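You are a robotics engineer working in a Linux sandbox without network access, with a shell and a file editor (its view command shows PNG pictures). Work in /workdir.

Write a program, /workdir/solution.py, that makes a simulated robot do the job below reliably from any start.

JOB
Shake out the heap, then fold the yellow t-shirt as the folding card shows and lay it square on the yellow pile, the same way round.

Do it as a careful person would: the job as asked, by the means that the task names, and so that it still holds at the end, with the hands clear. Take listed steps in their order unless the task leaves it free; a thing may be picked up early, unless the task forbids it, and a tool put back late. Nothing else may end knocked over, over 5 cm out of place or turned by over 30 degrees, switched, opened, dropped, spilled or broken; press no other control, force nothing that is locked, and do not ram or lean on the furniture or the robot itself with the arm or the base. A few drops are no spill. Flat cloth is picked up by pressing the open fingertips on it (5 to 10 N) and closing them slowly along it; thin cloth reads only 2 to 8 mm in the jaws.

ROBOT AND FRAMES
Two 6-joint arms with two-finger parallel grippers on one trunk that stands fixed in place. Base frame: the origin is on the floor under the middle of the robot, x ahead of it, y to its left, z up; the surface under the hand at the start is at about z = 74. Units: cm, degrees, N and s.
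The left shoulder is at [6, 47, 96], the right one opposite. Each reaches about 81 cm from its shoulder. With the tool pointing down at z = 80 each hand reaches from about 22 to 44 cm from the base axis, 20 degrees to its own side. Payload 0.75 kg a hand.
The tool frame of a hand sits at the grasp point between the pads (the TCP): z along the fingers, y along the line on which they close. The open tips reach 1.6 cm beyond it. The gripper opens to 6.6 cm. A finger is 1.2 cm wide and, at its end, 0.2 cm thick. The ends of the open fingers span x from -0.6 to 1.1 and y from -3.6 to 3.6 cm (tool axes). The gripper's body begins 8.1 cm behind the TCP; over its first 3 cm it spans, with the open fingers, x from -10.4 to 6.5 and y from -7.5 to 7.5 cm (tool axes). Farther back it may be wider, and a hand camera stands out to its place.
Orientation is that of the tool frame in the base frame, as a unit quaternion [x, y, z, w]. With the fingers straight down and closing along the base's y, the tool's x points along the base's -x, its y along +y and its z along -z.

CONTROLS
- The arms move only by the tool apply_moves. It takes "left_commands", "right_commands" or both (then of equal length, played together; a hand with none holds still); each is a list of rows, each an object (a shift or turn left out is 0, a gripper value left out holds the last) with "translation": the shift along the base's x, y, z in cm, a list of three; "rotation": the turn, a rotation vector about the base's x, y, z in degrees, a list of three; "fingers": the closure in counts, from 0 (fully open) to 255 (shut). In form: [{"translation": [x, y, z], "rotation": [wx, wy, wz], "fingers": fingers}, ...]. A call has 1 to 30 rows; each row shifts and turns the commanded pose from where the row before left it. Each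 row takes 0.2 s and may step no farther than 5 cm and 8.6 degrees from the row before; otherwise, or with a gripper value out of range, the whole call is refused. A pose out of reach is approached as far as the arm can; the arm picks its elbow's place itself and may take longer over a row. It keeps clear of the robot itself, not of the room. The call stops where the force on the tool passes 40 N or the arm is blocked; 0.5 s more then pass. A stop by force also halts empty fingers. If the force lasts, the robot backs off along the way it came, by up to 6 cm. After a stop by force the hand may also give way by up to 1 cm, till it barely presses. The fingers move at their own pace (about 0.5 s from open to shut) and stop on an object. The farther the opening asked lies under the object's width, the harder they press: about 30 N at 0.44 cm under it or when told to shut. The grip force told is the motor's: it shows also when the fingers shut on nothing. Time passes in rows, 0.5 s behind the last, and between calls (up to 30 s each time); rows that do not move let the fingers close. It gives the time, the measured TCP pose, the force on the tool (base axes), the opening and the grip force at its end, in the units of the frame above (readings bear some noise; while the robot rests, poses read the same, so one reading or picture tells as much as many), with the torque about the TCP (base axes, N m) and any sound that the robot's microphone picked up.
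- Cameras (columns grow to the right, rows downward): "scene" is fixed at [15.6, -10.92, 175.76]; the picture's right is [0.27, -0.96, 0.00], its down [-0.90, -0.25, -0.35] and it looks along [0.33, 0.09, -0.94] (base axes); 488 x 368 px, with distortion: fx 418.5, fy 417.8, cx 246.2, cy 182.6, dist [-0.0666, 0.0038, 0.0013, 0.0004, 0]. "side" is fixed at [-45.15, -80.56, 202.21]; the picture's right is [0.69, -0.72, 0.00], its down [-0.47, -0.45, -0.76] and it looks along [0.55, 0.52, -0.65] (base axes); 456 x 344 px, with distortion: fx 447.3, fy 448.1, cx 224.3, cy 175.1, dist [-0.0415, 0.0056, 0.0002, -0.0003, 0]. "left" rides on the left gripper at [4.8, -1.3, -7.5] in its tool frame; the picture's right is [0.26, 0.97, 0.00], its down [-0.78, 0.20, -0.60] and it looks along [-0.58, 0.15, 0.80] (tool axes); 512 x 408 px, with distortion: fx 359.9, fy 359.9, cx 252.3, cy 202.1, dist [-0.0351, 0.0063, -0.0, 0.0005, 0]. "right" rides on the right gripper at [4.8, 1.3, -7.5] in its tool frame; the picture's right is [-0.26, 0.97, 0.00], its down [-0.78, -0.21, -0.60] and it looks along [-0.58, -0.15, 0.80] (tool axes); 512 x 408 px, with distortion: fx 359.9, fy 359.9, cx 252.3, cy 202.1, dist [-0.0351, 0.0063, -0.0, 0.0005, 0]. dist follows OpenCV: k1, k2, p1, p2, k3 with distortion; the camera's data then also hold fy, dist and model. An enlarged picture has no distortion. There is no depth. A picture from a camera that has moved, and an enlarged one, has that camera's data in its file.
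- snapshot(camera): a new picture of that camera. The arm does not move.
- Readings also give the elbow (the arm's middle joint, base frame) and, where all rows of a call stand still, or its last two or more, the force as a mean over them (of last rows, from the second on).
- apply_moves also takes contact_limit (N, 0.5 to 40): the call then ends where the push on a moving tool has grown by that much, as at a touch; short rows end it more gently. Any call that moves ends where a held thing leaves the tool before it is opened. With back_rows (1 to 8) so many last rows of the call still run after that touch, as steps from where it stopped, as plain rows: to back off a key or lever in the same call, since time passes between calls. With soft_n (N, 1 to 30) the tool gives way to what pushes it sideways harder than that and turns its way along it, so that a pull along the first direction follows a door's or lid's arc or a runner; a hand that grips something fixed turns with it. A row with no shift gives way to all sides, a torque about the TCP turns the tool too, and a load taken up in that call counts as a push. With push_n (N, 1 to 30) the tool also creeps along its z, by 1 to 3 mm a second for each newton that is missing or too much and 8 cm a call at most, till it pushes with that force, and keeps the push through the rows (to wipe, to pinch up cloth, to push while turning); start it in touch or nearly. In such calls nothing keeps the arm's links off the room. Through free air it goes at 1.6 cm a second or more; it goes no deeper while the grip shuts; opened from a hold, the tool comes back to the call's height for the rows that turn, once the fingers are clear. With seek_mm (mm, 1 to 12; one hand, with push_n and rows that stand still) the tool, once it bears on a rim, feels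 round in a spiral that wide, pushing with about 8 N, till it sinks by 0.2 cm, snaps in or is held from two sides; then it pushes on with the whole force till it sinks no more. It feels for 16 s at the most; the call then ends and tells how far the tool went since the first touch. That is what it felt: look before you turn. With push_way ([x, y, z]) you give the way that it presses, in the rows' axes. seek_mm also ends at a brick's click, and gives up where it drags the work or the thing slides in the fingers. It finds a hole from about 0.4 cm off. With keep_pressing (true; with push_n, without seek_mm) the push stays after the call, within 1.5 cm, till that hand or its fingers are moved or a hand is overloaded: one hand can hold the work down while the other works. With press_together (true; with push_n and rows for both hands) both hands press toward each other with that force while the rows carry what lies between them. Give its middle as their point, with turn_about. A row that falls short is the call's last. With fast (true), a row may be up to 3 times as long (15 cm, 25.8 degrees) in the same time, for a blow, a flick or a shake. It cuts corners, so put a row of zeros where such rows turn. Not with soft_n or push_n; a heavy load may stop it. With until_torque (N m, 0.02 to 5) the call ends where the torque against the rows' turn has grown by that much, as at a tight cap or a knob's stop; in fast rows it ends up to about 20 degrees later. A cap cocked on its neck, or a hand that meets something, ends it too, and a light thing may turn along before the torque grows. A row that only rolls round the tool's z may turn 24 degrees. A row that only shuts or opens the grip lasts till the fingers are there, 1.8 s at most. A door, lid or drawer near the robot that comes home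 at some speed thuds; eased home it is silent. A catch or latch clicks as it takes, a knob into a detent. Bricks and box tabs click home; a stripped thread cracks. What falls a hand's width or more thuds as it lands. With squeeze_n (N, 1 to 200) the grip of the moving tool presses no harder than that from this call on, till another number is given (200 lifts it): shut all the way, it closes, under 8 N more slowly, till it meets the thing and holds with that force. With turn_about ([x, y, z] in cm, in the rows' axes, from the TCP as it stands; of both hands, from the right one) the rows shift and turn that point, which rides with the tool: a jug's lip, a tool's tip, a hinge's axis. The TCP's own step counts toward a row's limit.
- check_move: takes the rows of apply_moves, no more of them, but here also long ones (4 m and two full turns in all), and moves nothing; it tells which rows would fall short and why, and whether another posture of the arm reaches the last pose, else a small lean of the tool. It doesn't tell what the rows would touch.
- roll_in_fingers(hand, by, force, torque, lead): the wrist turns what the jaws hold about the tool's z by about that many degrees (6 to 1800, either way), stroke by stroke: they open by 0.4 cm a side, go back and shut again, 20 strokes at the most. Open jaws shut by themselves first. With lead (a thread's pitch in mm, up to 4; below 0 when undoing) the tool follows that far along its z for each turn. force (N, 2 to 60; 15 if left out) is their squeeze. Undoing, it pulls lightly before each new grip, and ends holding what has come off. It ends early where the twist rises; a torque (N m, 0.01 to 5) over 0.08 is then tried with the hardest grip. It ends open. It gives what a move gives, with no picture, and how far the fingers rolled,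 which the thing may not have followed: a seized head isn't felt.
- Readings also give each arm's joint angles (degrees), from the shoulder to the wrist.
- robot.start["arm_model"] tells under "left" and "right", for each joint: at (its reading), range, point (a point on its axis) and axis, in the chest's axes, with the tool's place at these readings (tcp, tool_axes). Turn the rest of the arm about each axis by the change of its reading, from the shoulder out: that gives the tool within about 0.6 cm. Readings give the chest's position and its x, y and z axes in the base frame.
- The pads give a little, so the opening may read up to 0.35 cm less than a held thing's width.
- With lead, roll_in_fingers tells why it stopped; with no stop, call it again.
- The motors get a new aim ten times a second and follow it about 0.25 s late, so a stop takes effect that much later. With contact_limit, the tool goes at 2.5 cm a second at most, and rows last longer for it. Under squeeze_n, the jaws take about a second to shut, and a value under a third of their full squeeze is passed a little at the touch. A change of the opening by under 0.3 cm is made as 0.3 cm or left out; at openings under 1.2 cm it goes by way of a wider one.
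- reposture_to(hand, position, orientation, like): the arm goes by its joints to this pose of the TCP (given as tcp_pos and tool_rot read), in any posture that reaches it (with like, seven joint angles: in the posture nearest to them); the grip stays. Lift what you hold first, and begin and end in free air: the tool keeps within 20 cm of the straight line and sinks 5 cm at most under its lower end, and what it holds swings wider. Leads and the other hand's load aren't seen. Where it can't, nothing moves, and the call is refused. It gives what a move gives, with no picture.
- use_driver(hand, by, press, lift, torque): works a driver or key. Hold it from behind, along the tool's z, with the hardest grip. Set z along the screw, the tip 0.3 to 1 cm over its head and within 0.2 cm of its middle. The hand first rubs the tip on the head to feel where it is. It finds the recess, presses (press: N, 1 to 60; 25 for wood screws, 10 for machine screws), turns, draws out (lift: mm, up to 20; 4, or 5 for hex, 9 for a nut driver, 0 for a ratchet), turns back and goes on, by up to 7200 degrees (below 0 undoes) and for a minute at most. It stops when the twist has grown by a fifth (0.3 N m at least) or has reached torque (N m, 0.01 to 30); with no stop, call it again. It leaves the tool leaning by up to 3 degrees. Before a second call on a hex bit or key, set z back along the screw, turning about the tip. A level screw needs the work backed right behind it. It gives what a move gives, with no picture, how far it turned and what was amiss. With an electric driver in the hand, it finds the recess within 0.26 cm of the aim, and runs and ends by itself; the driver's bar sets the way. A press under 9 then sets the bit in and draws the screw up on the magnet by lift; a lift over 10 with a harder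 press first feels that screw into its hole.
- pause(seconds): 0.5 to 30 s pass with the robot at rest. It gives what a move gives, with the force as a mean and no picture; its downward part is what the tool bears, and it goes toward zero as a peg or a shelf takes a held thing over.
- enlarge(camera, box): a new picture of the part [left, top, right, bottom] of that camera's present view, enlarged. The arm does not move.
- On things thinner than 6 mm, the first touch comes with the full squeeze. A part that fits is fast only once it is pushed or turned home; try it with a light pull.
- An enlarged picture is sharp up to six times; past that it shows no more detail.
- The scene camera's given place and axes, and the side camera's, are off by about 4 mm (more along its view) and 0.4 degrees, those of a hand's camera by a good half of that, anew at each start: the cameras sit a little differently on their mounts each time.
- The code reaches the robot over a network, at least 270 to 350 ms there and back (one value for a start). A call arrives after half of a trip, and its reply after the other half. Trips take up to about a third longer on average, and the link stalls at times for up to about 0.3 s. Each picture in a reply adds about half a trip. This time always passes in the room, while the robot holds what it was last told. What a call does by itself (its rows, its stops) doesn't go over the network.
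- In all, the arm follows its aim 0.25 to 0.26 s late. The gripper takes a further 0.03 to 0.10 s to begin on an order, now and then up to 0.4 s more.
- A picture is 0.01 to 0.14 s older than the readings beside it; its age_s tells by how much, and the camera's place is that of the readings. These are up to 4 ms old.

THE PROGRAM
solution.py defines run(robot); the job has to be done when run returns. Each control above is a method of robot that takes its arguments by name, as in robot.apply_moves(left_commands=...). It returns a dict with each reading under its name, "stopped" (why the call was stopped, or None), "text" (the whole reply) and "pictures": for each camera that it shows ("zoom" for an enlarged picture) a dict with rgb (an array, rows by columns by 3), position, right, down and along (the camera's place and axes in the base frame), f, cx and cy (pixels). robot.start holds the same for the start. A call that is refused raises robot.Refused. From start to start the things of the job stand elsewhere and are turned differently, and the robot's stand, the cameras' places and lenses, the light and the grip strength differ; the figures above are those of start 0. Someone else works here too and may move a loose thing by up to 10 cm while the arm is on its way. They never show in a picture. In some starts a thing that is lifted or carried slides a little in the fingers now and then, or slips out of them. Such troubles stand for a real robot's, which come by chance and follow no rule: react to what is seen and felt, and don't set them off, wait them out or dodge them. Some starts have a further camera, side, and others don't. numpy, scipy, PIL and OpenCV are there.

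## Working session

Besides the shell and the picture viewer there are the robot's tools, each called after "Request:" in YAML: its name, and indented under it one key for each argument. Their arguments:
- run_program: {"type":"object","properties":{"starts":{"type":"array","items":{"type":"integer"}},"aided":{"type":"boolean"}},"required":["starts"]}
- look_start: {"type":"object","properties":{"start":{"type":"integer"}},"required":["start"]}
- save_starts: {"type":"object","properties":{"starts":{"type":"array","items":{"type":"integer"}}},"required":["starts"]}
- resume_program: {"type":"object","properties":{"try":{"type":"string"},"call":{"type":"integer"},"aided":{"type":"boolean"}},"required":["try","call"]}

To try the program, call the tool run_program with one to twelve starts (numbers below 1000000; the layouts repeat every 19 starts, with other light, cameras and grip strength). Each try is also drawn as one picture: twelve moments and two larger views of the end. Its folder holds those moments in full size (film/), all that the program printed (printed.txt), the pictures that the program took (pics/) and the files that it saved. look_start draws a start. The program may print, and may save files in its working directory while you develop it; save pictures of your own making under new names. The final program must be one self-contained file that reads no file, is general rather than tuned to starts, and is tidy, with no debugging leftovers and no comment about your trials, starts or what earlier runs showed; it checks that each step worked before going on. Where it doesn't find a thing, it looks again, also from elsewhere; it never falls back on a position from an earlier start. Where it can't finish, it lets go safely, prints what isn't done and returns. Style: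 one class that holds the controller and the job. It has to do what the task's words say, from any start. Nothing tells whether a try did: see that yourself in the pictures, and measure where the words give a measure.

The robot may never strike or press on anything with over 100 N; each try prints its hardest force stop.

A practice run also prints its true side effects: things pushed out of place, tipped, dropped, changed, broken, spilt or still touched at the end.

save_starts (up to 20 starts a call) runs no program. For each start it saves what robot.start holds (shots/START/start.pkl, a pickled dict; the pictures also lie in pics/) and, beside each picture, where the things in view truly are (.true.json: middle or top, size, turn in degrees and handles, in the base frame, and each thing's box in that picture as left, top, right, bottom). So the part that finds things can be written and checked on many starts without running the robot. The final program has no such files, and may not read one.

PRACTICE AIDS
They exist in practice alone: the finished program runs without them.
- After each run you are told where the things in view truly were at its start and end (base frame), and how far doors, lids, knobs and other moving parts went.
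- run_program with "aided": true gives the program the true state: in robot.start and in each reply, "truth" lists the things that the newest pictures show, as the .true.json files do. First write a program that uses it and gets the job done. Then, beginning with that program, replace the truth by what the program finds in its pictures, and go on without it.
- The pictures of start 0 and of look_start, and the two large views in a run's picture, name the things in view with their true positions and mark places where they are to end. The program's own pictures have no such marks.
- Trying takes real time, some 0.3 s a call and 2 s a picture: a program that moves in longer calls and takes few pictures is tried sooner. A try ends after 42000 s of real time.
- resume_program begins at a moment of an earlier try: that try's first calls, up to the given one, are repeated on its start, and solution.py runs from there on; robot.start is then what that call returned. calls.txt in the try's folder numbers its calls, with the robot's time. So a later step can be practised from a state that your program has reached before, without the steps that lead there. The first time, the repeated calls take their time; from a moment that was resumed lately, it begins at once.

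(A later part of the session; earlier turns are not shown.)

```bash
cd /workdir; sed -n 331,800p src/b_job.py
```

```text
        for point in [corner, *rim[norm(rim - corner).argsort()]]:
            grips = list(self.corner_grips(hand, point, deeper))
            if self.choose({hand: grips}):
                return grips
        return []

    def choose(self, options):
        """The best of the hands' grips that keep the arms apart, or None."""
        holding = [bulk(hand, self.aim[hand]) for hand in self.held]
        for some in sorted(product(*options.values()), key=lambda some: sum(grip.cost for grip in some)):
            grips = dict(zip(options, some))
            landing = (bulk(hand, grip.pose + z * RISE) for hand, grip in grips.items() for z in (0, 4, 8))
            if ((len(some) < 2 or clearance(some[0].bulk, some[1].bulk) > 0.5)
                    and all(clearance(arm, other) > 2.4 for other in holding for arm in landing)):
                return grips
        return None

    def pinch(self, grips, force, thickness):
        """Press the open fingertips on the cloth and close them along it."""
        def above(height):
            return {hand: grip.pose + grip.opening / 2 * grip.sweep + height * RISE for hand, grip in grips.items()}

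        def stroke(share):
            return {'opening': {hand: max(grip.opening * (1 - share), 1.3) * (share < 1) for hand, grip in grips.items()},
                    **{hand: down[hand] - (min(share + 0.2, 1) * grip.opening / 2 + 0.08 * force) * grip.sweep
                       - 0.11 * share * grip.opening * RISE for hand, grip in grips.items()}}

        self.move({**above(12), 'opening': {hand: grip.opening for hand, grip in grips.items()}, 'speed': 12}, {},
                  {**above(1.8 + thickness), 'speed': 3.5})
        down = {hand: self.aim[hand] + self.lag(hand) - (1.2 + 0.7 * thickness) * RISE for hand in grips}
        sweeping = any(grip.sweep.any() for grip in grips.values())
        strokes = [{'rows': 3}, *map(stroke, (0.2, 0.45, 0.7, 1))] if sweeping else []
        self.press(force, down, *strokes, {'opening': 0})

    def take(self, options, force=7, thickness=0.3, least=(0.1, 0.1, 0.1)):
        """Pinch the cloth; a hand that catches too little smooths it and reaches further in.

        least gives, for each try, the width that the fingers have to read.
        """
        held_before = set(self.held)
        for deeper, width in zip((0, 0.4, 0.8), least):
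            grips = self.choose({hand: some for hand, some in options(deeper).items() if hand not in self.held})
            expect(grips, 'a part of the shirt is out of reach')
            self.pinch(grips, force, thickness)
            self.held |= {hand for hand in grips if width < self.width(hand) < 2.2}
            missed = [hand for hand in grips if hand not in self.held]
            if not missed:
                return
            self.move({hand: self.aim[hand] + grips[hand].opening / 2 * grips[hand].sweep + 0.6 * RISE for hand in missed}, speed=1.5)
            self.smooth_and_let_go(*missed)
            if self.held == held_before:
                self.find_shirt()
        raise RuntimeError('the fingers did not catch the cloth')

    def take_corner(self, hand, find):
        """Take the corner that a function finds in the shirt's outline."""
        self.take(lambda deeper: {hand: self.nearest_grips(hand, find(self.shirt), deeper)}, force=6)

    # ------------------------------------------------------------ shaking out

    def shake_out(self):
        """Spread the shirt out by one of its sides; if it was held by other corners, the hands go on to the next."""
        self.take_loose_corner()
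        for _ in range(2):
            self.take_side()
            self.spread_out()
            if not self.far_side() and not hem_lies_free(self.edge + 23, self.shirt):
                self.take_corner('right', far_left_corner)
                self.spread_out()
            if self.far_side():
                self.let_go('left')
                self.find_shirt()
                return
            self.put_down('left')
            self.take_corner('right', lambda shirt: furthest(GRID[shirt], (-1, 1)))
        raise RuntimeError('the shirt did not come to lie open')

    def take_side(self):
        """Go from corner to corner until the left hand holds a corner of the hem, and the right one the sleeve above it."""
        for _ in range(3):
            self.hang_and_trail(65)
            self.take_corner('left', trailing_corner)
            self.hang_and_drape()
            if hem_lies_free(self.edge + 23, self.shirt):
                self.put_down('left')
                self.take_corner('left', far_left_corner)
                self.hang_and_drape()
            elsewhere = norm(GRID - self.aim['right'][:2] - (3, 0)) > 13
            self.put_down('right')
            sleeve = find_sleeve(self.shirt, elsewhere)
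            self.take_corner('right', partial(free_corner, elsewhere, self.edge + 15.5))
            if not sleeve or sleeve.side > 0:
                return
            self.put_down('left')
        raise RuntimeError('the hands did not get hold of a side of the shirt')

    def put_down(self, hand):
        """Let go of a corner, clear of the table's edge."""
        self.move({hand: self.carrying(hand, at(self.aim[hand][:2] + (2 if hand == 'right' else 5, 0), TABLE + 2))})
        self.let_go(hand)
        self.find_shirt()

    def take_loose_corner(self):
        """Take a corner of the heap with the right hand; the left one fetches it if it is too far for that."""
        self.find_shirt()
        corner = loose_corner(self.shirt)
        left, right = (min((norm(grip.pose[:2] - corner) for grip in self.nearest_grips(hand, corner)), default=99)
                       for hand in HANDS)
        if right <= max(left, 3.3):
            self.take_corner('right', loose_corner)
            return
        self.take_corner('left', loose_corner)
        self.lay_aside()
        self.find_shirt()
        self.take_corner('right', lambda shirt: furthest(GRID[shirt], (0, 1)))

    def lay_aside(self):
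        """Lay what is held on the free part of the table, with the held part to the left, and let go."""
        hands, x = sorted(self.held), max(38, self.edge + 12)
        places = {'left': -6, 'right': -24} if len(hands) == 2 else {hands[0]: -14}

        def over(z, onward=0):
            return {hand: self.carrying(hand, (x, places[hand] + onward, z)) for hand in hands}

        self.move({**self.raised(hands, 8), 'speed': 4}, over(115, 19), over(115), over(94),
                  {**over(TABLE + 2, min(self.pile_side() - 5, 3) - max(places.values())), 'speed': 4}, speed=7)
        self.let_go(*hands)

    def hang_and_trail(self, length):
        """Shake the shirt by one corner, then trail it over the table so that its lowest corner lies free.

        length is how far it hangs down at most; if it turns out to be much shorter, it is trailed once more.
        """
        x, first = max(40, self.edge + 14), min(self.pile_side() - 4, 10)
        last = max(first - length + 15, self.right_limit + 3)
        self.move({**self.raised(['right'], 8), 'speed': 4}, {'right': self.carrying('right', (41, -15, TABLE + length + 3))},
                  speed=10)
        self.shake('right')
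        self.move({'right': self.carrying('right', (x, first, TABLE + length - 7)), 'speed': 7}, {},
                  {'right': self.carrying('right', (x, first, TABLE + length - 14))},
                  {'right': self.carrying('right', (x, last, TABLE + length - first + last))})
        self.find_shirt()
        corner = trailing_corner(self.shirt)
        if norm(corner - SHOULDER['left'][:2]) > 68 and length > 45:
            self.hang_and_trail(max(length - max(first - 6 - corner[1], 8), 38))

    def hang_and_drape(self):
        """Shake the shirt by two opposite corners and drape it so that a third lies free."""
        gap = np.clip(self.gap() + 6, 30, 49.5)
        y = min(self.pile_side() - 3, max(8, self.right_limit + 55))

        def both(x, z, slack=0):
            return {'left': self.carrying('left', (x, y, z)), 'right': self.carrying('right', (x, y - gap + slack, z))}

        start = min(max(62, self.edge + 36), self.far_limit(y - gap + 10, y + 5) - 4)
        self.move({**self.raised(['left'], 6), 'speed': 3}, both(44, 100), both(46, 124), speed=8)
        self.shake(*HANDS)
        last = both(self.edge + 5.5, TABLE + 3, 2)
        last['left'] = self.carrying('left', last['left'][:3], twist=last['left'][5] - 110)
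        self.move(both(start, 109), both(self.edge + 6, 90), {**last, 'speed': 5})
        self.find_shirt()

    def stretched(self, left, right, gap):
        """Poses at two points, with the right one shifted along y so that they are gap apart."""
        left, right = within_reach('left', np.r_[left, 0, 0, 0])[:3], np.array(right, float)
        right[1] = left[1] - np.sqrt(max(gap ** 2 - (right - left)[0] ** 2 - (right - left)[2] ** 2, 400))
        return {'left': self.carrying('left', left), 'right': self.carrying('right', right)}

    def choose_frame(self):
        """Decide where the flat shirt is to lie: between the things on the table, with its collar to the right.

        Returns the y along which the left hand carries the hem, and the x up to which the table is free there.
        """
        hem = max(min(self.right_limit + 53, self.pile_side() - 4, 12), self.right_limit + 49.5, min(self.pile_side() - 6, 6))
        far = self.far_limit(hem - 16, hem + 2)
        middle = np.clip(far - 22, 35.5, max(38.5, 32 + 0.6 * hem))
        self.frame = np.array([max(self.edge + 12.3, middle), hem + HEM_CORNER[1], -90.0])
        return hem - 2, far

    def spread_out(self):
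        """Shake the shirt by two corners and unroll it on the table toward the robot. The left hand keeps its hold."""
        (y, far), way = self.choose_frame(), heading(175)
        ends = place([(-12.5, -33), (-22, 0)], self.frame)

        def stage(rest, lift=0, back=0):
            hanging = np.maximum(rest + (ends - ends[1]) @ way, 0)[:, None]
            left, right = np.hstack([ends - way * (hanging + 6 * min(rest / 22, 1) - back), TABLE + 1.7 + hanging + lift])
            left[0] = min(left[0], 61, far - 3)
            return self.stretched(left, right + max(ROBOT_FRONT + 1.5 - right[0], 0) * np.array([1, 0, 1.5]), 32)

        self.move({**self.raised(HANDS, 5), 'speed': 3}, stage(49, 13, 24), speed=7)
        self.shake(*HANDS)
        self.move(stage(49, 5), {'rows': 2}, speed=4)
        self.follow([stage(rest) for rest in np.linspace(49, 0, 25)], speed=4)
        self.let_go('right')
        self.find_shirt()

    # ------------------------------------------------------------ measuring the shirt in its frame

    def own_cloth(self):
        return local(GRID[self.shirt], self.frame)

    def far_corners(self):
        """The far corner of the hem and the tip of the far sleeve."""
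        own = self.own_cloth()
        return furthest(own[own[:, 1] < max(-15, own[:, 1].min() + 1)], (1, -1)), furthest(own, (1, 0.1))

    def side_at(self, side, low, high):
        """Where the cloth ends on one side of the middle line, between two places along it."""
        own = self.own_cloth()
        return side * np.median([(side * own[abs(own[:, 1] - v) < 0.3, 0]).max(initial=0)
                                 for v in np.linspace(low, high, 9)])

    def middle_at(self, low, high):
        return (self.side_at(1, low, high) + self.side_at(-1, low, high)) / 2

    def end_at(self, end, u):
        """Where the cloth ends toward its collar (1) or its hem (-1), so far beside the middle line."""
        own = self.own_cloth()
        return end * (end * own[abs(own[:, 0] - u) < 0.5, 1]).max(initial=0)

    def ends(self):
        places = np.linspace(-7, 7, 15)
        return np.median([self.end_at(-1, u) for u in places]), np.percentile([self.end_at(1, u) for u in places], 85)

    def side_line(self, side):
        """How far from the middle line a folded side runs at the hem and at the sleeve, and how ragged it is."""
        u, v = local(self.rim, self.frame).T
        beside = (side * u > 6) & (v > -31) & (v < 6)
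        expect(np.ptp(np.r_[v[beside], -12]) > 10, 'a side of the shirt is not to be seen')
        slope, at_sleeve = siegelslopes(side * u[beside], v[beside])
        ragged = np.percentile(abs(side * u[beside] - at_sleeve - slope * v[beside]), 95)
        return np.array([at_sleeve - 33 * slope, at_sleeve]), ragged

    # ------------------------------------------------------------ folding

    def print_shows(self):
        return (self.view.purple & shrink(self.shirt, 2)).sum() > 0.6 * PIXELS ** 2

    def lay_face_down(self):
        """Turn the shirt over until it lies flat and face down. Its near side folds in as it comes down."""
        face_up, was_flat = self.print_shows(), True
        for _ in range(4 + face_up):
            self.turn_over()
            face_up, flat = not face_up or self.print_shows(), self.fit_frame(-6)
            if flat and not face_up and self.near_side_is_in():
                return
            expect(flat or was_flat, 'the shirt stays rumpled')
            was_flat = flat
        raise RuntimeError('the shirt did not come to lie flat')

    def far_side(self):
        """Points of the rim beside the far corner of the hem and on the far shoulder; None if the shirt does not lie open.

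        Where the collar has flopped over, the second point lies further out, where the shoulder is flat.
        """
        (corner, tip), own = self.far_corners(), local(GRID[border(self.shirt)], self.frame)
        ring = own[abs(norm(own - corner) - 1.6) < 0.2]
        sleeve = self.rim[norm(local(self.rim, self.frame) - tip + (0, 2)) < 15]
        if not len(ring) or len(sleeve) < 50 or self.shirt.sum() < 750 * PIXELS ** 2:
            return None
        frame, misfit = register(sleeve, traced(OUTLINE), np.r_[place(tip - SLEEVE_TIP, self.frame), self.frame[2]])
        seam = traced([MID_SHOULDER, *HALF_OUTLINE[2:4]])
        distance, nearest = cKDTree(own).query(local(place(seam, frame), self.frame))
        flat = (distance < 1.6).argmax()
        spots = place([furthest(ring, (-1, -1)), own[nearest[flat]]], self.frame)
        fits = norm(tip - SLEEVE_TIP) < 14 and abs(frame[2] - self.frame[2]) < 24 and np.median(misfit) < 0.6
        return SimpleNamespace(spots=spots, shoulder=seam[flat]) if fits and 33 < norm(spots[0] - spots[1]) < 50 else None

    def far_side_grips(self, deeper):
        side = self.far_side()
        expect(side, 'the shirt does not lie open')
        along = unit(side.spots[0] - side.spots[1])
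        ways = unit(normals(self.shirt, side.spots) + (along, -along))
        return {hand: self.edge_grips(hand, spot - (inside + deeper) * way, bearing(way), inside + 1.55 + deeper, 5)
                for hand, spot, way, inside in zip(HANDS, side.spots, ways, (2.4, 2.0))}

    def turn_over(self):
        """Lift the far side by its hem and its shoulder, shake the shirt and trail it, taut, toward the robot.

        The side by which it is held, with its sleeve, is folded in at the end.
        """
        self.take(self.far_side_grips)
        held = np.array([HEM_CORNER + (-1.8, 1.8), self.far_side().shoulder - (0.3, 1.5)])
        (y, far), taut = self.choose_frame(), np.ptp(held[:, 1])
        gap = np.clip(taut, self.gap() - 0.3, self.gap() + (4 if self.gap() > 34 else 2))
        y -= max(taut - gap, 0)
        side, lengths = self.frame[0] + HEM_CORNER[0] + 2.3, HEM_CORNER[0] + held[:, 0]
        spare = np.clip(min(67, far - 2) - side, 0, 7)

        def stage(share, over=0):
            heights = lengths + share * (3.5 - lengths)
            x = side + spare * (1 - share) - trailing(lengths, heights) + (0, 1.2 * min(over, 9))
            return self.stretched(*np.column_stack([x, (y, y), TABLE + 1.7 + heights + over]), gap)

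        self.move({**self.raised(HANDS, 5), 'speed': 3}, self.stretched((50, y, 129), (50, 0, 125.5), gap), speed=7)
        self.shake(*HANDS)
        self.move(stage(0, 13), {'rows': 2}, speed=6)
        self.follow([stage(0, 9)] + [stage(share) for share in np.linspace(0, 1, 16) ** 1.6], speed=4)
        self.find_shirt()
        self.fit_frame(2)
        inward = np.clip(held[:, 0] - 18.4 - local([self.aim[hand] for hand in HANDS], self.frame)[:, 0], -2.5, 14)
        ends = self.stretched(*(at(self.aim[hand][:2] + (x, 0), TABLE + 1.7) for hand, x in zip(HANDS, inward)), gap)
        self.move({hand: arc(self.aim[hand], ends[hand], 1.8) for hand in HANDS}, speed=3)
        self.note('down')
        self.smooth_and_let_go(*HANDS)
        self.find_shirt()

    def fit_frame(self, beyond):
        """Fit the frame to the outline beyond a line along the shirt. Returns whether that is a flat shirt's."""
        frame = self.frame
        for _ in range(2):
            u, v = local(self.rim, frame).T
            expect((u > beyond).sum() > 100, 'the shirt does not lie open')
            frame, _ = register(self.rim[(u > beyond) & ((u < 15) | (v < -10))], traced(OUTLINE), frame)
        own = local(self.rim, frame)
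        misfit = cKDTree(traced(OUTLINE)).query(own[own[:, 0] > beyond])[0]
        corners = sample(depth_in(self.shirt), place([HEM_CORNER, SLEEVE_TIP], frame))
        self.misfit = np.r_[np.percentile(misfit, [50, 80, 92, 100]), corners], frame
        if np.median(misfit) > 0.8 or abs(frame[2] - self.frame[2]) > 10:
            return False
        self.frame = frame
        return np.percentile(misfit, 92) < 1.45 and corners.min() > -2.2

    def near_side_is_in(self):
        line, ragged = self.side_line(-1)
        return (abs(line - FOLDED_HALF[0]) < (2.3, 1.7)).all() and ragged < 1.5

    def far_corner_grips(self, deeper):
        """Pinches that close across the shirt, at the far corner of the hem and at the tip of the far sleeve."""
        corner, tip = self.far_corners()
        side = self.side_at(1, corner[1] + 1, corner[1] + 2)
        spot = side - 2.4 - deeper, self.end_at(-1, side - 1.5) + 1.8 + deeper / 2
        grips = {hand: [grip for grip in self.corner_grips(hand, place(point, self.frame), deeper / 2)
                        if abs(wrap(grip.pose[5] - self.frame[2], 180)) < 36] for hand, point in zip(HANDS, (corner, tip))}
        if not deeper:
            grips['left'] = list(self.edge_grips('left', place(spot, self.frame), self.frame[2] + 90, 3.9, 4)) or grips['left']
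        return grips

    def folded_over(self, hand, line, slack, z, lean):
        """A hand's pose mirrored in a line along the shirt, and leaning further as the cloth turns over."""
        pose, across = self.aim[hand], axes(self.frame[2])[0]
        u, v = local(self.where(hand), self.frame)
        return self.carrying(hand, at(place((2 * line - u + slack, v), self.frame), TABLE + z),
                             pose[3:5] + (lean - 2 * pose[3:5] @ across) * across,
                             pose[5] - 2 * wrap(pose[5] - self.frame[2], 180))

    def fold_far_side(self):
        """Fold the far side and its sleeve in; the hands stop short and go the rest by what the camera sees."""
        lines = np.clip(2 * FOLDED_HALF[0] - self.side_line(-1)[0], 8.5, 12)
        self.take(self.far_corner_grips)
        self.move({'left': arc(self.aim['left'], self.folded_over('left', lines[0], 1.8, 2.5, 25), 4),
                   'right': arc(self.aim['right'], self.folded_over('right', lines[1], 3.5, 4.5, 41), 7)}, speed=3)
        self.find_shirt()
        further = np.clip((2.2, 2.7) * (self.side_line(1)[0] - lines), -1, (4.5, 7))[:, None] * axes(self.frame[2])[0]
        self.move({hand: self.aim[hand] - np.r_[shift, 0, 0, 0, 0] for hand, shift in zip(HANDS, further)}, speed=2)
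        self.let_go(*HANDS)
        self.find_shirt()
        line, ragged = self.side_line(1)
        expect(abs(line - lines).max() < 2 and ragged < 1.5, 'the far side did not fold along its line')

    def hem_grips(self, deeper):
        """Pinches that sweep up all layers of the hem, as near to the strip's two sides as the hands can get."""
        grips = dict.fromkeys(HANDS, [])
        for (hand, side), inset in product(zip(HANDS, (1, -1)), (2.1, 3.2, 4.3, 5.4)):
            u = self.side_at(side, -33, -28) - inset * side
            spot = place((u, self.end_at(-1, u) + 3.1 + deeper), self.frame)
            grips[hand] = grips[hand] or list(self.edge_grips(hand, spot, self.frame[2] + 180, 5 + deeper, 7, (-20, 60)))
        return grips

    def fold_hem(self):
        """Draw the strip by its hem to where both hands reach its collar, and fold the hem up to that."""
        self.take(self.hem_grips, force=8, thickness=0.8, least=(0.265, 0.2, 0.14))
        middle, hem_middle = self.middle_at(-2, 7), self.middle_at(-33, -28)
        shoulders = (self.end_at(1, middle - 8.6) + self.end_at(1, middle + 8.6)) / 2
        places = {hand: local(self.aim[hand], self.frame)[0] - hem_middle + middle for hand in HANDS}
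        height = self.draw_strip(*place([(hem_middle, -33), (middle, shoulders)], self.frame))

        def carried(hand, short, z, turned):
            point, twist = place((places[hand], shoulders - self.SHORT - short), self.frame), self.aim[hand][5]
            return self.carrying(hand, at(point, TABLE + z), (0, -10) if hand == 'left' else (5, 30),
                                 twist - 2 * turned * wrap(twist + 90 - self.frame[2], 180))

        path = resampled([(20, min(height, 19), 0.4), (14, 17, 0.5), (8, 13, 0.7), (3, 8, 0.9), (0, 4, 1)], np.linspace(0, 1, 9))
        self.follow([kept_apart({hand: carried(hand, *stage) for hand in HANDS}) for stage in path], speed=3)
        self.move({hand: self.aim[hand] + self.lag(hand) * (1, 1, 0, 0, 0, 0) for hand in HANDS})
        self.let_go(*HANDS)
        self.find_shirt()
        fold, collar = self.ends()
        width = self.side_at(1, fold + 3, collar - 4) - self.side_at(-1, fold + 3, collar - 4)
        expect(abs(width - 20.6) < 1.9 and abs(collar - fold - 24.9) < 1.7, 'the hem did not fold to the right size')

    def draw_strip(self, hem, collar):
        """Raise the hem and carry it along until the collar end has slid into reach. Returns the hem's height."""
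        goal, own = np.array([max(39.3, self.edge + 11.6), -11.5]), local(self.rim, self.frame)
        out = goal[0] - hem[0] + 0.7 * (goal - (hem + collar) / 2)[0]
        x, y = self.aim['right'][:2] + (out, 0) - SHOULDER['right'][:2]
        along = min(np.sqrt(74.5 ** 2 - x ** 2) - y, goal[1] - collar[1] - 3)
        height = np.clip(14 + (goal[1] - collar[1] - along - 3) / 0.85, 14, 23)
        self.follow([{hand: self.aim[hand] + np.r_[share * np.array([out, along, height]), 0, 0, 0] for hand in HANDS}
                     for share in ((0.5, 0.2, 0.4), (1, 1, 1))], speed=3)
        self.find_shirt()
        self.frame = self.frame + np.r_[goal - collar, 0]
        for _ in range(2):
            u, v = local(self.rim, self.frame).T
            self.frame, misfit = register(self.rim[(v > -2) & (abs(u) < 17)], own[own[:, 1] > -6], self.frame, 20)
        expect(np.median(misfit) < 0.8, 'the shirt did not slide along as a whole')
        return height

    # ------------------------------------------------------------ stacking

    def pusher(self, way, length, turn, overhang):
        """The hand and the poses that push the pile by a side, or None.

        overhang is how far the fingers' face may lean over the pile.
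        """
        side = round(wrap(way - self.pile[2]) / 90) % 2
        lever = -130 * np.radians(turn) / length
        if abs(lever) > FOLDED_HALF[side] - 4.5:
            return None

        def spot(share, gap):
            middle, now = after_push(self.pile, way, share * length, share * turn)[:2], way + share * turn
            return np.r_[middle - (FOLDED_HALF[1 - side] + gap) * heading(now) + lever * heading(now + 90), now]

        touch = 0.6 - 1.1 * heading(way - self.pile[2])[0]
        for gap, tilt, hand in product((3.6, touch + 2.2, 2.6), range(-12, overhang + 1, 4), HANDS):
            spots = [spot(0, gap), *(spot(share, touch) for share in (0, 0.33, 0.67, 1)), spot(1, 3)]
            for facing, lean in ((180, tilt), (0, 30 - tilt)):
                turns = [wrap(now + facing - outward(hand, (x, y))) for x, y, now in spots]
                poses = [np.r_[x, y, TABLE + 1.1, lean * heading(now + facing), outward(hand, (x, y)) + turned]
                         for (x, y, now), turned in zip(spots, turns)]
                if (max(np.abs(turns)) < 160 and poses[0][0] > ROBOT_FRONT + 0.9
                        and all(arm_can(hand, pose[:3], pose[None, 3:5], 58.0)[0] and off_deck(pose) > 0.5 for pose in poses)
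                        and (heading(way)[0] > -0.7 or self.off_card(poses[0]))):
                    return hand, poses
        return None

    def slide_pile(self, shortfall, enough, overhang=24, keep_left_of=-np.inf):
        """Push the pile until the shortfall of its frame is small enough. Returns whether it is."""
        def room(pile):
            return pile[:2] - (max(self.edge + 9, 37), keep_left_of + half_spans(pile)[1])

        for _ in range(6):
            if shortfall(self.pile) <= enough:
                return True
            options, least_room = [], np.minimum(room(self.pile) - 0.6, 0)
            for push in product(self.pile[2] + np.arange(0, 360, 90), np.arange(2, 19, 1.5), np.arange(-36, 37, 4)):
                end = after_push(self.pile, *push)
                if (room(end) > least_room).all() and shortfall(end) < shortfall(self.pile) - 0.5:
                    options.append((shortfall(end) + 0.04 * push[1] + 0.045 * abs(push[2]), push))
            plans = ((push, self.pusher(*push, overhang)) for _, push in sorted(options))
            push, plan = next((item for item in plans if item[1]), (None, None))
            if plan is None:
                break
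            hand, poses = plan
            self.pile_was.append(self.pile)
            self.move({hand: poses[0] + 14 * RISE, 'opening': FULL_OPENING, 'speed': 10}, {}, {hand: poses[0] + RISE})
            sag = self.lag(hand) * RISE
            self.move({hand: poses[0] + sag}, {hand: [pose + sag for pose in poses[1:-1]], 'speed': 1.3},
                      {hand: poses[-1] + sag})
            self.park(hand)
            self.pile = after_push(self.pile, *push)
            self.look()
        return shortfall(self.pile) <= enough

    def make_room(self):
        """Push the pile aside if it lies where the hem is to be folded."""
        self.slide_pile(lambda pile: max(13.5 - pile[1] + half_spans(pile)[1], 0), 1.5)
```

```bash
cd /workdir; cat dev/wrap.py; cat dev/v4.py; cat dev/v3.py; cat dev/build.sh
```

```text
# ================================================================ development only
import re, copy, os, time, pickle, traceback, functools
class TimeUp(Exception): pass
LOG = open('log.txt', 'w', buffering=1)
def say(*a): print(*a, file=LOG)
CLEAR = 'mock' in os.getcwd()
_expect = expect
def expect(condition, complaint):
    if not condition: say('!! EXPECT', complaint)
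    if not (SOFT and any(w in complaint for w in SOFT)): _expect(condition, complaint)
def print(*a, file=None):
    import builtins
    builtins.print(*(a if file else ('!!', *a)), file=LOG)
    if not file: builtins.print(*a)
def r1(v): return np.round(np.asarray(v, float), 1).tolist()

class Dev(ShirtFolder):
    def __init__(self, robot):
        self.t0, self.n, self.nv, self.phase, self.T, self.looks = time.time(), 0, 0, 'start', None, []
        self.states, self.memo = {}, {}
        self.cams = {c: dict({k: v for k, v in p.items() if k != 'rgb'}, shape=p['rgb'].shape) for c, p in robot.start['pictures'].items() if c in ('scene', 'side')}
        robot.start['pictures'].setdefault('scene', dict(position=[15, -11, 176]))
        super().__init__(robot)
    def call(self, control, **kw):
        if time.time() - self.t0 > WALL: raise TimeUp()
        r = super().call(control, **kw); self.n += 1
        if control not in ('snapshot', 'enlarge') and self.phase != 'calibrate':
            n = len(kw.get('left_commands') or kw.get('right_commands') or [])
            say(f"[{self.n}] {self.phase} {n}r{' push' if 'push_n' in kw else ''} wall {time.time()-self.t0:.0f} t {r['time_s']}", r['stopped'] or '', ' | '.join(l for l in r['text'].splitlines() if l.strip() and not re.match(r'(time_s|left_|right_|chest)', l))[:300] if not r['stopped'] else '')
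            if CLEAR and len(self.held) == 2: say('      clear', round(clearance(*(bulk(h, self.reading(h)) for h in HANDS)), 1))
            for h in HANDS:
                if h + '_commands' in kw:
                    say('    ', h[0], r1(self.where(h)), 'err', r1((self.reading(h) - self.sent[h])[:3]), 'F', r[h + '_contact_force'], 'w', r[h + '_gripper_width'], 'q', np.round(r[h + '_joint angles']).astype(int).tolist())
        for t in r.get('truth') or []:
            if t['name'] == 'yellow t-shirt': self.T = t
        if r.get('truth'): self.truth = r['truth']
        self.keep()
        return r
    KEEP = ('errors', 'aim', 'sent', 'held', 'edge', 'right_limit', 'frame', 'pile', 'pile_was', 'pile_top', 'print_spot', 'side_shift', 'cams', 'T', 'memo')
    def keep(self):
        self.states[self.n] = copy.deepcopy({k: getattr(self, k, None) for k in self.KEEP})
        if self.free is not None: self.states['free'] = np.packbits(self.free)
        pickle.dump(self.states, open('states.pkl', 'wb'))
    def load(self, folder, n):
        all_ = pickle.load(open(f'/workdir/runs/{folder}/states.pkl', 'rb'))
        self.__dict__.update(all_[n]); self.n = n; self.free = np.unpackbits(all_['free']).reshape(GRID_SHAPE) > 0
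        self.obstacles = GRID[grow(shrink(~self.free, 1.0), 1.0) & (GRID[..., 0] > self.edge + 4)]
        if CLEAR:
            for h in HANDS:
                R = orientation(self.sent[h]); self.robot.r[h + '_tcp_pos'] = (self.sent[h][:3] - FINGERTIP * R.apply(UP)).tolist(); self.robot.r[h + '_tool_rot'] = R.as_quat().tolist()
            self.state = self.robot.r
        self.scene = dict(self.cams['scene'], rgb=np.zeros(self.cams['scene']['shape'], np.uint8))
    def hand_pic(self, tag, hand):
        cv2.imwrite(f'z_{tag}_{hand}.png', self.snapshot(hand)['rgb'][:, :, ::-1])
    def look(self, *others):
        super().look(*others)
        self.nv += 1; self.lookname = f'v{self.nv:02d}_{self.phase}'
        if self.T: say('  look', self.lookname, self.n, 'T', self.T['own_corners'], 'neck', self.T['neck'], 'open', self.T['lies_open'], 'top', self.T['top_z'], 'pile', None if self.pile is None else r1(self.pile))
        else: say('  look', self.lookname, self.n, 'pile', None if self.pile is None else r1(self.pile))
        self.looks.append(dict(name=self.lookname, call=self.n, T=self.T, truth=getattr(self, 'truth', None), rim=self.rim.astype(np.float32), frame=None if self.frame is None else self.frame.copy(), pile=self.pile, held={h: self.where(h) for h in self.held}, grips=[],
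                               pic={k: v for k, v in self.scene.items() if k != 'rgb'}))
        cv2.imwrite(self.lookname + '.png', self.scene['rgb'][:, :, ::-1])
        if self.side_shift is not None: cv2.imwrite('m' + self.lookname + '.jpg', self.view.rgb[:, :, ::-1])
        self.dump(); self.keep()
    def dump(self): pickle.dump(self.looks, open('looks.pkl', 'wb'))
    flips, MINFLIPS = 0, 0
    def choose_frame(self):
        r = super().choose_frame(); say('  plan', r1(self.frame), r1(r)); return r
    def spread_out(self): self.flips = 0; super().spread_out()
    def fit_frame(self, beyond):
        ok = super().fit_frame(beyond)
        if beyond > 0: return ok
        self.flips += 1; self.looks[-1]['frame'] = self.misfit[1].copy(); self.dump()
        say('  ready', ok, 'flip', self.flips, 'area', int(self.shirt.sum() / 25), 'purple', r1((self.view.purple & shrink(self.shirt, 2)).sum() / 25), 'misfit', r1(self.misfit[0]), r1(self.misfit[1]), 'truth', r1(local(self.T['own_corners'], self.misfit[1])) if self.T else '')
        return ok
    def check_stack(self):
        pile_closeup('stack')(self)
        own = local(GRID[largest(top_view(self.scene, self.pile_top).purple & (norm(GRID - self.pile[:2]) < 15))], self.pile)
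        say('  print', r1(len(own) / 25), r1(own.mean(0)) if len(own) else None)
        super().check_stack()
    def find_free_table(self): super().find_free_table(); say('  side shift', self.side_shift, 'right', self.right_limit)
    def side_line(self, side):
        e = super().side_line(side); say('  line', side, r1(e[0]), r1(e[1]), {h: r1(local(self.where(h), self.frame)) for h in self.held}); return e
    def ends(self):
        e = super().ends(); say('  ends', r1(e), 'sides', r1([self.side_at(s, e[0] + 3, e[1] - 4) for s in (-1, 1)])); return e
    def note(self, tag):
        p = np.mean([self.where(h)[:3] for h in self.held], 0)
        if tag == 'down': say('  down gap', r1(self.gap()), {h: r1(local(self.where(h), self.frame)) for h in HANDS}, 'frame', r1(self.frame), 'misfit', r1(self.misfit[0]))
        elif tag == 'hung': self.closeup(f'hung{self.n}', p[:2], 32, p[2] - 20, ('side',)); self.look(); say('  hung', {h: r1(self.where(h)[:3]) for h in HANDS}, self.T and self.T['own_corners'])
        else:
            say('  at', tag, {h: r1(np.r_[local(self.where(h), self.pile), self.where(h)[2]]) for h in HANDS}, [self.width(h) for h in HANDS])
            self.closeup(f'{tag}{self.n}', p[:2] if tag == 'hang' else self.pile, 22, p[2] - 10 if tag == 'hang' else PILE_TOP, ('scene', 'side'))
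    def draw_strip(self, hem, collar):
        h = super().draw_strip(hem, collar); say('  drawn', r1(hem), r1(collar), 'height', r1(h), 'frame', r1(self.frame)); return h
    def pinch(self, grips, *a):
        say('  pinch', {h: r1(g.pose) for h, g in grips.items()}, [r1(g.opening) for g in grips.values()]); self.looks[-1]['grips'] += [(g.pose + g.opening / 2 * g.sweep, g.opening) for g in grips.values()]; self.dump()
        super().pinch(grips, *a)
        say('  widths', [self.width(h) for h in grips], {h: r1(self.where(h)[:2] - g.pose[:2]) for h, g in grips.items()}, 'gap', r1(self.gap()))
    def calibrate(self):
        super().calibrate(); say('  errors', r1(np.degrees(self.errors[:10])), r1(self.errors[10:13]), r1(np.degrees(self.errors[13:])), 'edge', self.edge, 'right', self.right_limit)
    def pusher(self, *a):
        p = super().pusher(*a)
        if p: say('  push', r1(a), p[0], r1(p[1][0]))
        return p
    def closeup(self, tag, centre, half=20, z=TABLE, cams=('scene',)):
        for cam in cams:
            if cam not in self.cams: continue
            ref = self.cams[cam]
            uv = project(ref, [at(np.asarray(centre)[:2] + (i * half, j * half), z) for i, j in ((1, 0), (-1, 0), (0, 1), (0, -1))]); H, W = ref['shape'][:2]
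            lo = np.clip(uv.min(0), 0, [W - 8, H - 8]); hi = np.clip(uv.max(0), lo + 8, [W, H])
            p = self.call('enlarge', camera=cam, box=[int(lo[0]), int(lo[1]), int(hi[0]), int(hi[1])])['pictures']['zoom']
            cv2.imwrite(f'z_{tag}_{cam}.png', p['rgb'][:, :, ::-1]); pickle.dump({k: v for k, v in p.items() if k != 'rgb'}, open(f'z_{tag}_{cam}.pkl', 'wb'))

def phase(name):
    inner = getattr(Dev, name)
    @functools.wraps(inner)
    def wrapped(self, *a, **k):
        outer, self.phase = self.phase, name
        say('==', name, 'call', self.n, 'wall', round(time.time() - self.t0), 't', self.state['time_s'])
        try:
            result = inner(self, *a, **k)
            if name in AFTER: AFTER[name](self)
            return result
        finally: self.phase = outer
    setattr(Dev, name, wrapped)
def shirt_closeup(tag, half): return lambda s: s.closeup(f'{tag}{s.n}', GRID[s.shirt].mean(0), half, cams=('scene',))
def pile_closeup(tag): return lambda s: (s.closeup(f'{tag}{s.n}', s.pile, 20, PILE_TOP, ('scene', 'side')), s.look(), say('  TRUTH', [{k: t[k] for k in t if k != 'box'} for t in getattr(s, 'truth', None) or [] if 'yellow' in t['name']]))
AFTER = {'lay_face_down': shirt_closeup('near', 28), 'fold_far_side': shirt_closeup('far', 28), 'fold_hem': shirt_closeup('hem', 20)}
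_find_sleeve = find_sleeve
def find_sleeve(shirt, *a):
    t = time.process_time(); s = _find_sleeve(shirt, *a); say('  sleeve', s and (r1(s.tip), s.side, s.collar), round(time.process_time() - t, 2)); return s
for _n in ('survey', 'calibrate', 'shake_out', 'take_side', 'take_loose_corner', 'hang_and_trail', 'hang_and_drape', 'spread_out', 'turn_over', 'lay_face_down', 'fold_far_side', 'make_room', 'fold_hem', 'fetch_pile', 'stack', 'return_pile', 'clear_pile', 'lay_aside'):
    phase(_n)

def run(robot):
    start = int(os.getcwd().split('start')[-1]) if 'start' in os.getcwd() else 0
    d = Dev(robot); var = variant(start); d.__dict__.update(var); say('variant', var)
    try: main(d)
    except TimeUp: say('!! TIME UP')
    except RuntimeError as e: say('!! FAILED', e)
    except Exception: say('!! ' + traceback.format_exc())
    say('== end', 'call', d.n, 'wall', round(time.time() - d.t0), 't', d.state['time_s'])

WALL = 7200
SOFT = ()
def variant(start): return {}
def main(d):
    if not d.succeeds(d.survey): return
    for attempt in range(MOST_ATTEMPTS):
        say('## attempt', attempt)
        if d.succeeds(d.attempt):
            d.phase = 'smooth'
            def brush(*some):
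                for s in some: d.succeeds(partial(d.stroke, *s))
                d.park('left'); pile_closeup('brush')(d)
            brush(((0, -1), (0, 13.5), 3.3))
            brush(((2, -1), (9.5, 12.5), 3.2), ((-2, -1), (-9.5, 12.5), 3.2))
            d.succeeds(d.check_stack)
            d.succeeds(d.return_pile); say('## DONE', 'wall', round(time.time() - d.t0), 'pile off', r1(pile_distance(d.pile_was[0], d.pile)) if d.pile_was else 0)
            pile_closeup('end')(d); d.print_spot = None
            if d.pile[0] + 19 < d.far_limit(d.pile[1] - 14, d.pile[1] + 14):
                for z in (2.4, 1.7): brush(((2, -1), (9.5, 12.5), z), ((-2, -1), (-9.5, 12.5), z), ((0, -1), (0, 13.5), z))
            return

WALL = 6900
SOFT = ()
def variant(start): return {}
def main(d):
    if not d.succeeds(d.survey): return
    for attempt in range(MOST_ATTEMPTS):
        say('## attempt', attempt)
        if d.succeeds(d.attempt):
            d.succeeds(d.return_pile); say('## DONE', 'wall', round(time.time() - d.t0), 'pile off', r1(pile_distance(d.pile_was[0], d.pile)) if d.pile_was else 0)
            pile_closeup('end')(d)
            if time.time() - d.t0 > 5200: return
            d.print_spot = None
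#!/bin/bash
cd /workdir && cat src/a_base.py src/b_job.py dev/wrap.py dev/$1.py > solution.py && python -m py_compile solution.py && echo built $1
```

```bash
cd /workdir; sed -n 801,970p src/b_job.py
```

```text
    def fetch_pile(self):
        """Push the pile to where the right hand, too, can lay its corner of the shirt on it."""
        def beyond(pile):
            return max(norm(place((-9.2, 6.7), pile) - SHOULDER['right'][:2]) - 72.5, 0)

        self.slide_pile(lambda pile: beyond(pile) + 0.1 * max(abs(wrap(pile[2] - 8)) - 11, 0), 1.2,
                        keep_left_of=GRID[self.shirt][:, 1].max() + 0.7)
        expect(beyond(self.pile) < 3.5, 'the pile is out of reach of the right hand')

    def collar_grips(self, deeper):
        """Pinches that sweep up all layers of the packet at the two corners beside the collar."""
        collar, grips = self.ends()[1], {}
        for hand, side, outer, tilt in zip(HANDS, (-1, 1), (-38, 45), np.array([12.5, 9]) + 6 * deeper):
            u = self.side_at(side, collar - 9, collar - 3) - 3.25 * side
            sweep = partial(self.edge_grips, hand, place((u, collar - self.BITE - deeper), self.frame), self.frame[2] + outer, 6.4)
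            grips[hand] = list(sweep(tilt, (-12, 12), 66)) or sweep(tilt / 2, (-24, 24), 80)
        return grips

    def take_collar_end(self):
        """Take the packet by its collar end. Returns what it is like."""
        self.take(self.collar_grips, force=10, thickness=2, least=(0.47, 0.44, 0.4))
        fold, collar = self.ends()
        near, far = (self.side_at(side, collar - 9, collar - 3) for side in (-1, 1))
        frame = np.r_[place((self.middle_at(fold + 3, collar - 6), fold), self.frame), self.frame[2]]
        held = {hand: np.r_[self.where(hand)[:3], self.aim[hand][3:]] for hand in HANDS}
        return SimpleNamespace(frame=frame, grips=held, length=collar - fold, half_width=(far - near) / 2,
                               hang=np.mean([local(grip, frame)[1] for grip in held.values()]))

    WIDER, LAND, ONWARD, SHORT, BITE = -0.8, 0.0, 0.0, 3.5, 7.0

    def holding(self, packet, frame, v, z, hung, pitch=0.0):
        """The hands' poses over a frame that lies on the packet's fold and faces as its collar first did.

        As the packet comes to hang, they draw its top edge straight; with pitch they tip that edge over.
        """
        poses, across, turned = {}, axes(frame[2])[0], frame[2] - packet.frame[2]
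        for (hand, grip), inward in zip(packet.grips.items(), (1, -1)):
            lean = grip[3:5] @ axes(packet.frame[2]).T @ axes(frame[2])
            ridge = heading(grip[5] + turned) * np.sign(inward * heading(grip[5] + turned) @ across)
            slant = abs(wrap(grip[5] + 90 - packet.frame[2], 180)) + lean @ ridge
            lying = np.r_[place((local(grip, packet.frame)[0], v), frame), z, lean, grip[5] + turned]
            tip = place((-inward * (packet.half_width + self.WIDER), v), frame)
            twist = max(frame[2] + 90 + inward * pitch, outward(hand, tip) - 165)
            poses[hand] = lying + hung * (np.r_[tip, z, inward * slant * across, twist] - lying)
        return kept_apart(poses)

    def levelled(self, poses):
        """Poses that make up for the arms' sag, but not for the pull of the cloth between the hands."""
        return {hand: pose + self.lag(hand) * (1, 0, 1, 0, 0, 0) for hand, pose in poses.items()}

    def stack(self):
        """Lift the packet by its collar end, swing it round, and lay it down backward on the pile."""
        packet = self.take_collar_end()
        hang, first = packet.hang, packet.frame
        last = np.r_[place((-0.3, self.LAND - packet.length / 2), self.pile), first[2] + wrap(self.pile[2] + 270 - first[2]) - 90]
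        high, lifted = PILE_TOP + hang + 4, np.r_[place((0, hang / 2), first), first[2]]
        rising = [(hang - 1, TABLE + 6, 0), (0.7 * hang, TABLE + 0.75 * hang, 0.15), (hang / 2, TABLE + hang + 2, 0.3),
                  (hang / 2, high, 0.3)]
        self.print_spot, self.pile_top = None, PILE_TOP + 2.5
        self.follow([self.holding(packet, first, *stage) for stage in rising]
                    + [self.holding(packet, lifted + share * (last - lifted), 0, high, 0.3 + 0.7 * share)
                       for share in np.linspace(0.1, 1, 10)], speed=3.5)
        self.note('hang')
        path = resampled([(0, hang + 1.5), (0.5, hang - 0.5), (0.5 * hang, 0.75 * hang), (0.8 * hang, 0.45 * hang),
                          (hang + self.ONWARD, 4)], np.linspace(0, 1, 9))
        laying = [self.holding(packet, last, -v, PILE_TOP + z, 1, pitch) for (v, z), pitch in zip(path, np.linspace(0, 50, 9))]
        self.follow([self.levelled(self.holding(packet, last, 0, high + 1, 1)), self.holding(packet, last, 0, high - 1.5, 1)],
                    speed=2)
        for stages in (laying[:1], laying[1:5], laying[5:]):
            self.follow([self.levelled(poses) for poses in stages], speed=3)
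        self.note('laid')
        self.let_go(*HANDS)
        self.check_stack()

    def stroke(self, start, end, height):
        """Brush the shirt on the pile with the spread fingers of the left hand."""
        first, last = (np.r_[point, PILE_TOP + height, 0, 0, self.pile[2] - 180] for point in place([start, end], self.pile))
        self.move({'left': first + 12 * RISE, 'opening': 4, 'speed': 10}, {}, {'left': first + 3 * RISE})
        sag = self.lag('left') * RISE
        self.move({'left': [first + sag, last + sag]}, {'left': last + 8 * RISE}, speed=2.5)

    def check_stack(self):
        """All of the shirt's print has to show where the pile's did, and no cloth beside the pile."""
        self.look()
        beside = cloth_in(self.view) & (norm(GRID - self.pile[:2]) < 24) & ~self.pile_cover(2.2)
        expect(not shrink(beside, 0.4).any() and not self.shirt_shows(), 'the shirt does not lie square on the pile')
        own = local(GRID[largest(top_view(self.scene, self.pile_top).purple & (norm(GRID - self.pile[:2]) < 15))], self.pile)
        expect(len(own) > 19 * PIXELS ** 2 and (abs(own.mean(0) - PRINT_SPOT) < (3.1, 2.3)).all(),
               'the shirt does not lie smooth and face up on the pile')
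        self.print_spot = own.mean(0)

    def clear_pile(self):
        """Take the shirt off the pile, by a part that hangs over or else by its middle."""
        def on_top(deeper):
            spot = at(place((0, 10 * deeper - 2), self.pile), PILE_TOP)
            return {'left': [self.grip('left', 0, within_reach('left', np.r_[spot, 0, 0, outward('left', spot)]), 4.5)]}

        self.look()
        if self.shirt_shows():
            self.take_corner('left', lambda shirt: GRID.reshape(-1, 2)[depth_in(shirt).argmax()])
        else:
            self.take(on_top, thickness=2.5)
        self.move(self.raised(['left'], 22), speed=4)
        self.lay_aside()
        self.print_spot, self.pile_top = PRINT_SPOT, PILE_TOP
        self.look()

    def note(self, tag):
        pass

    def return_pile(self):
        """Push the pile back the way it came."""
        places = self.pile_was[::-1]
        for goal in places:
            if pile_distance(places[-1], self.pile) > 3.2:
                self.slide_pile(partial(pile_distance, goal), 2.2 if goal is places[-1] else 2.8, 0)
        for goal in places[-1:]:
            self.slide_pile(partial(pile_distance, goal), 4.2, 12)
        self.pile_was = places[-1:]

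    # ------------------------------------------------------------ the job

    def attempt(self):
        if self.print_spot is None:
            self.clear_pile()
        if self.pile_was and self.pile[1] < self.pile_was[0][1]:
            self.return_pile()
        self.shake_out()
        self.make_room()
        self.lay_face_down()
        self.fold_far_side()
        self.fold_hem()
        self.fetch_pile()
        self.stack()

    def succeeds(self, step):
        """Run a step. If it goes wrong, say why, take the free hands away and lay down whatever is held."""
        troubles = RuntimeError, ValueError, IndexError, self.robot.Refused
        try:
            step()
            return True
        except troubles as trouble:
            print(f'A step went wrong: {trouble}.')
        remedies = [partial(self.let_go, hand) for hand in HANDS[::-1] if hand not in self.held]
        if self.held:
            remedies.append(self.lay_aside)
        for remedy in remedies + [partial(self.let_go, hand) for hand in HANDS]:
            with suppress(*troubles):
                remedy()
        return False

    def run(self):
        """Do the job. Where a step goes wrong, the shirt is shaken out and folded anew."""
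        ready = any(self.succeeds(self.survey) for _ in range(2))
        stacked = ready and any(self.succeeds(self.attempt) for _ in range(MOST_ATTEMPTS) if self.state['time_s'] < PATIENCE)
        any(self.succeeds(self.return_pile) for _ in range(2))
        if not stacked:
            print('Not done: the shirt does not lie neatly folded on its pile.')
        if self.pile_was and pile_distance(self.pile_was[0], self.pile) > 5:
            print('Not done: the pile is not back in its place.')


def run(robot):
    ShirtFolder(robot).run()
```

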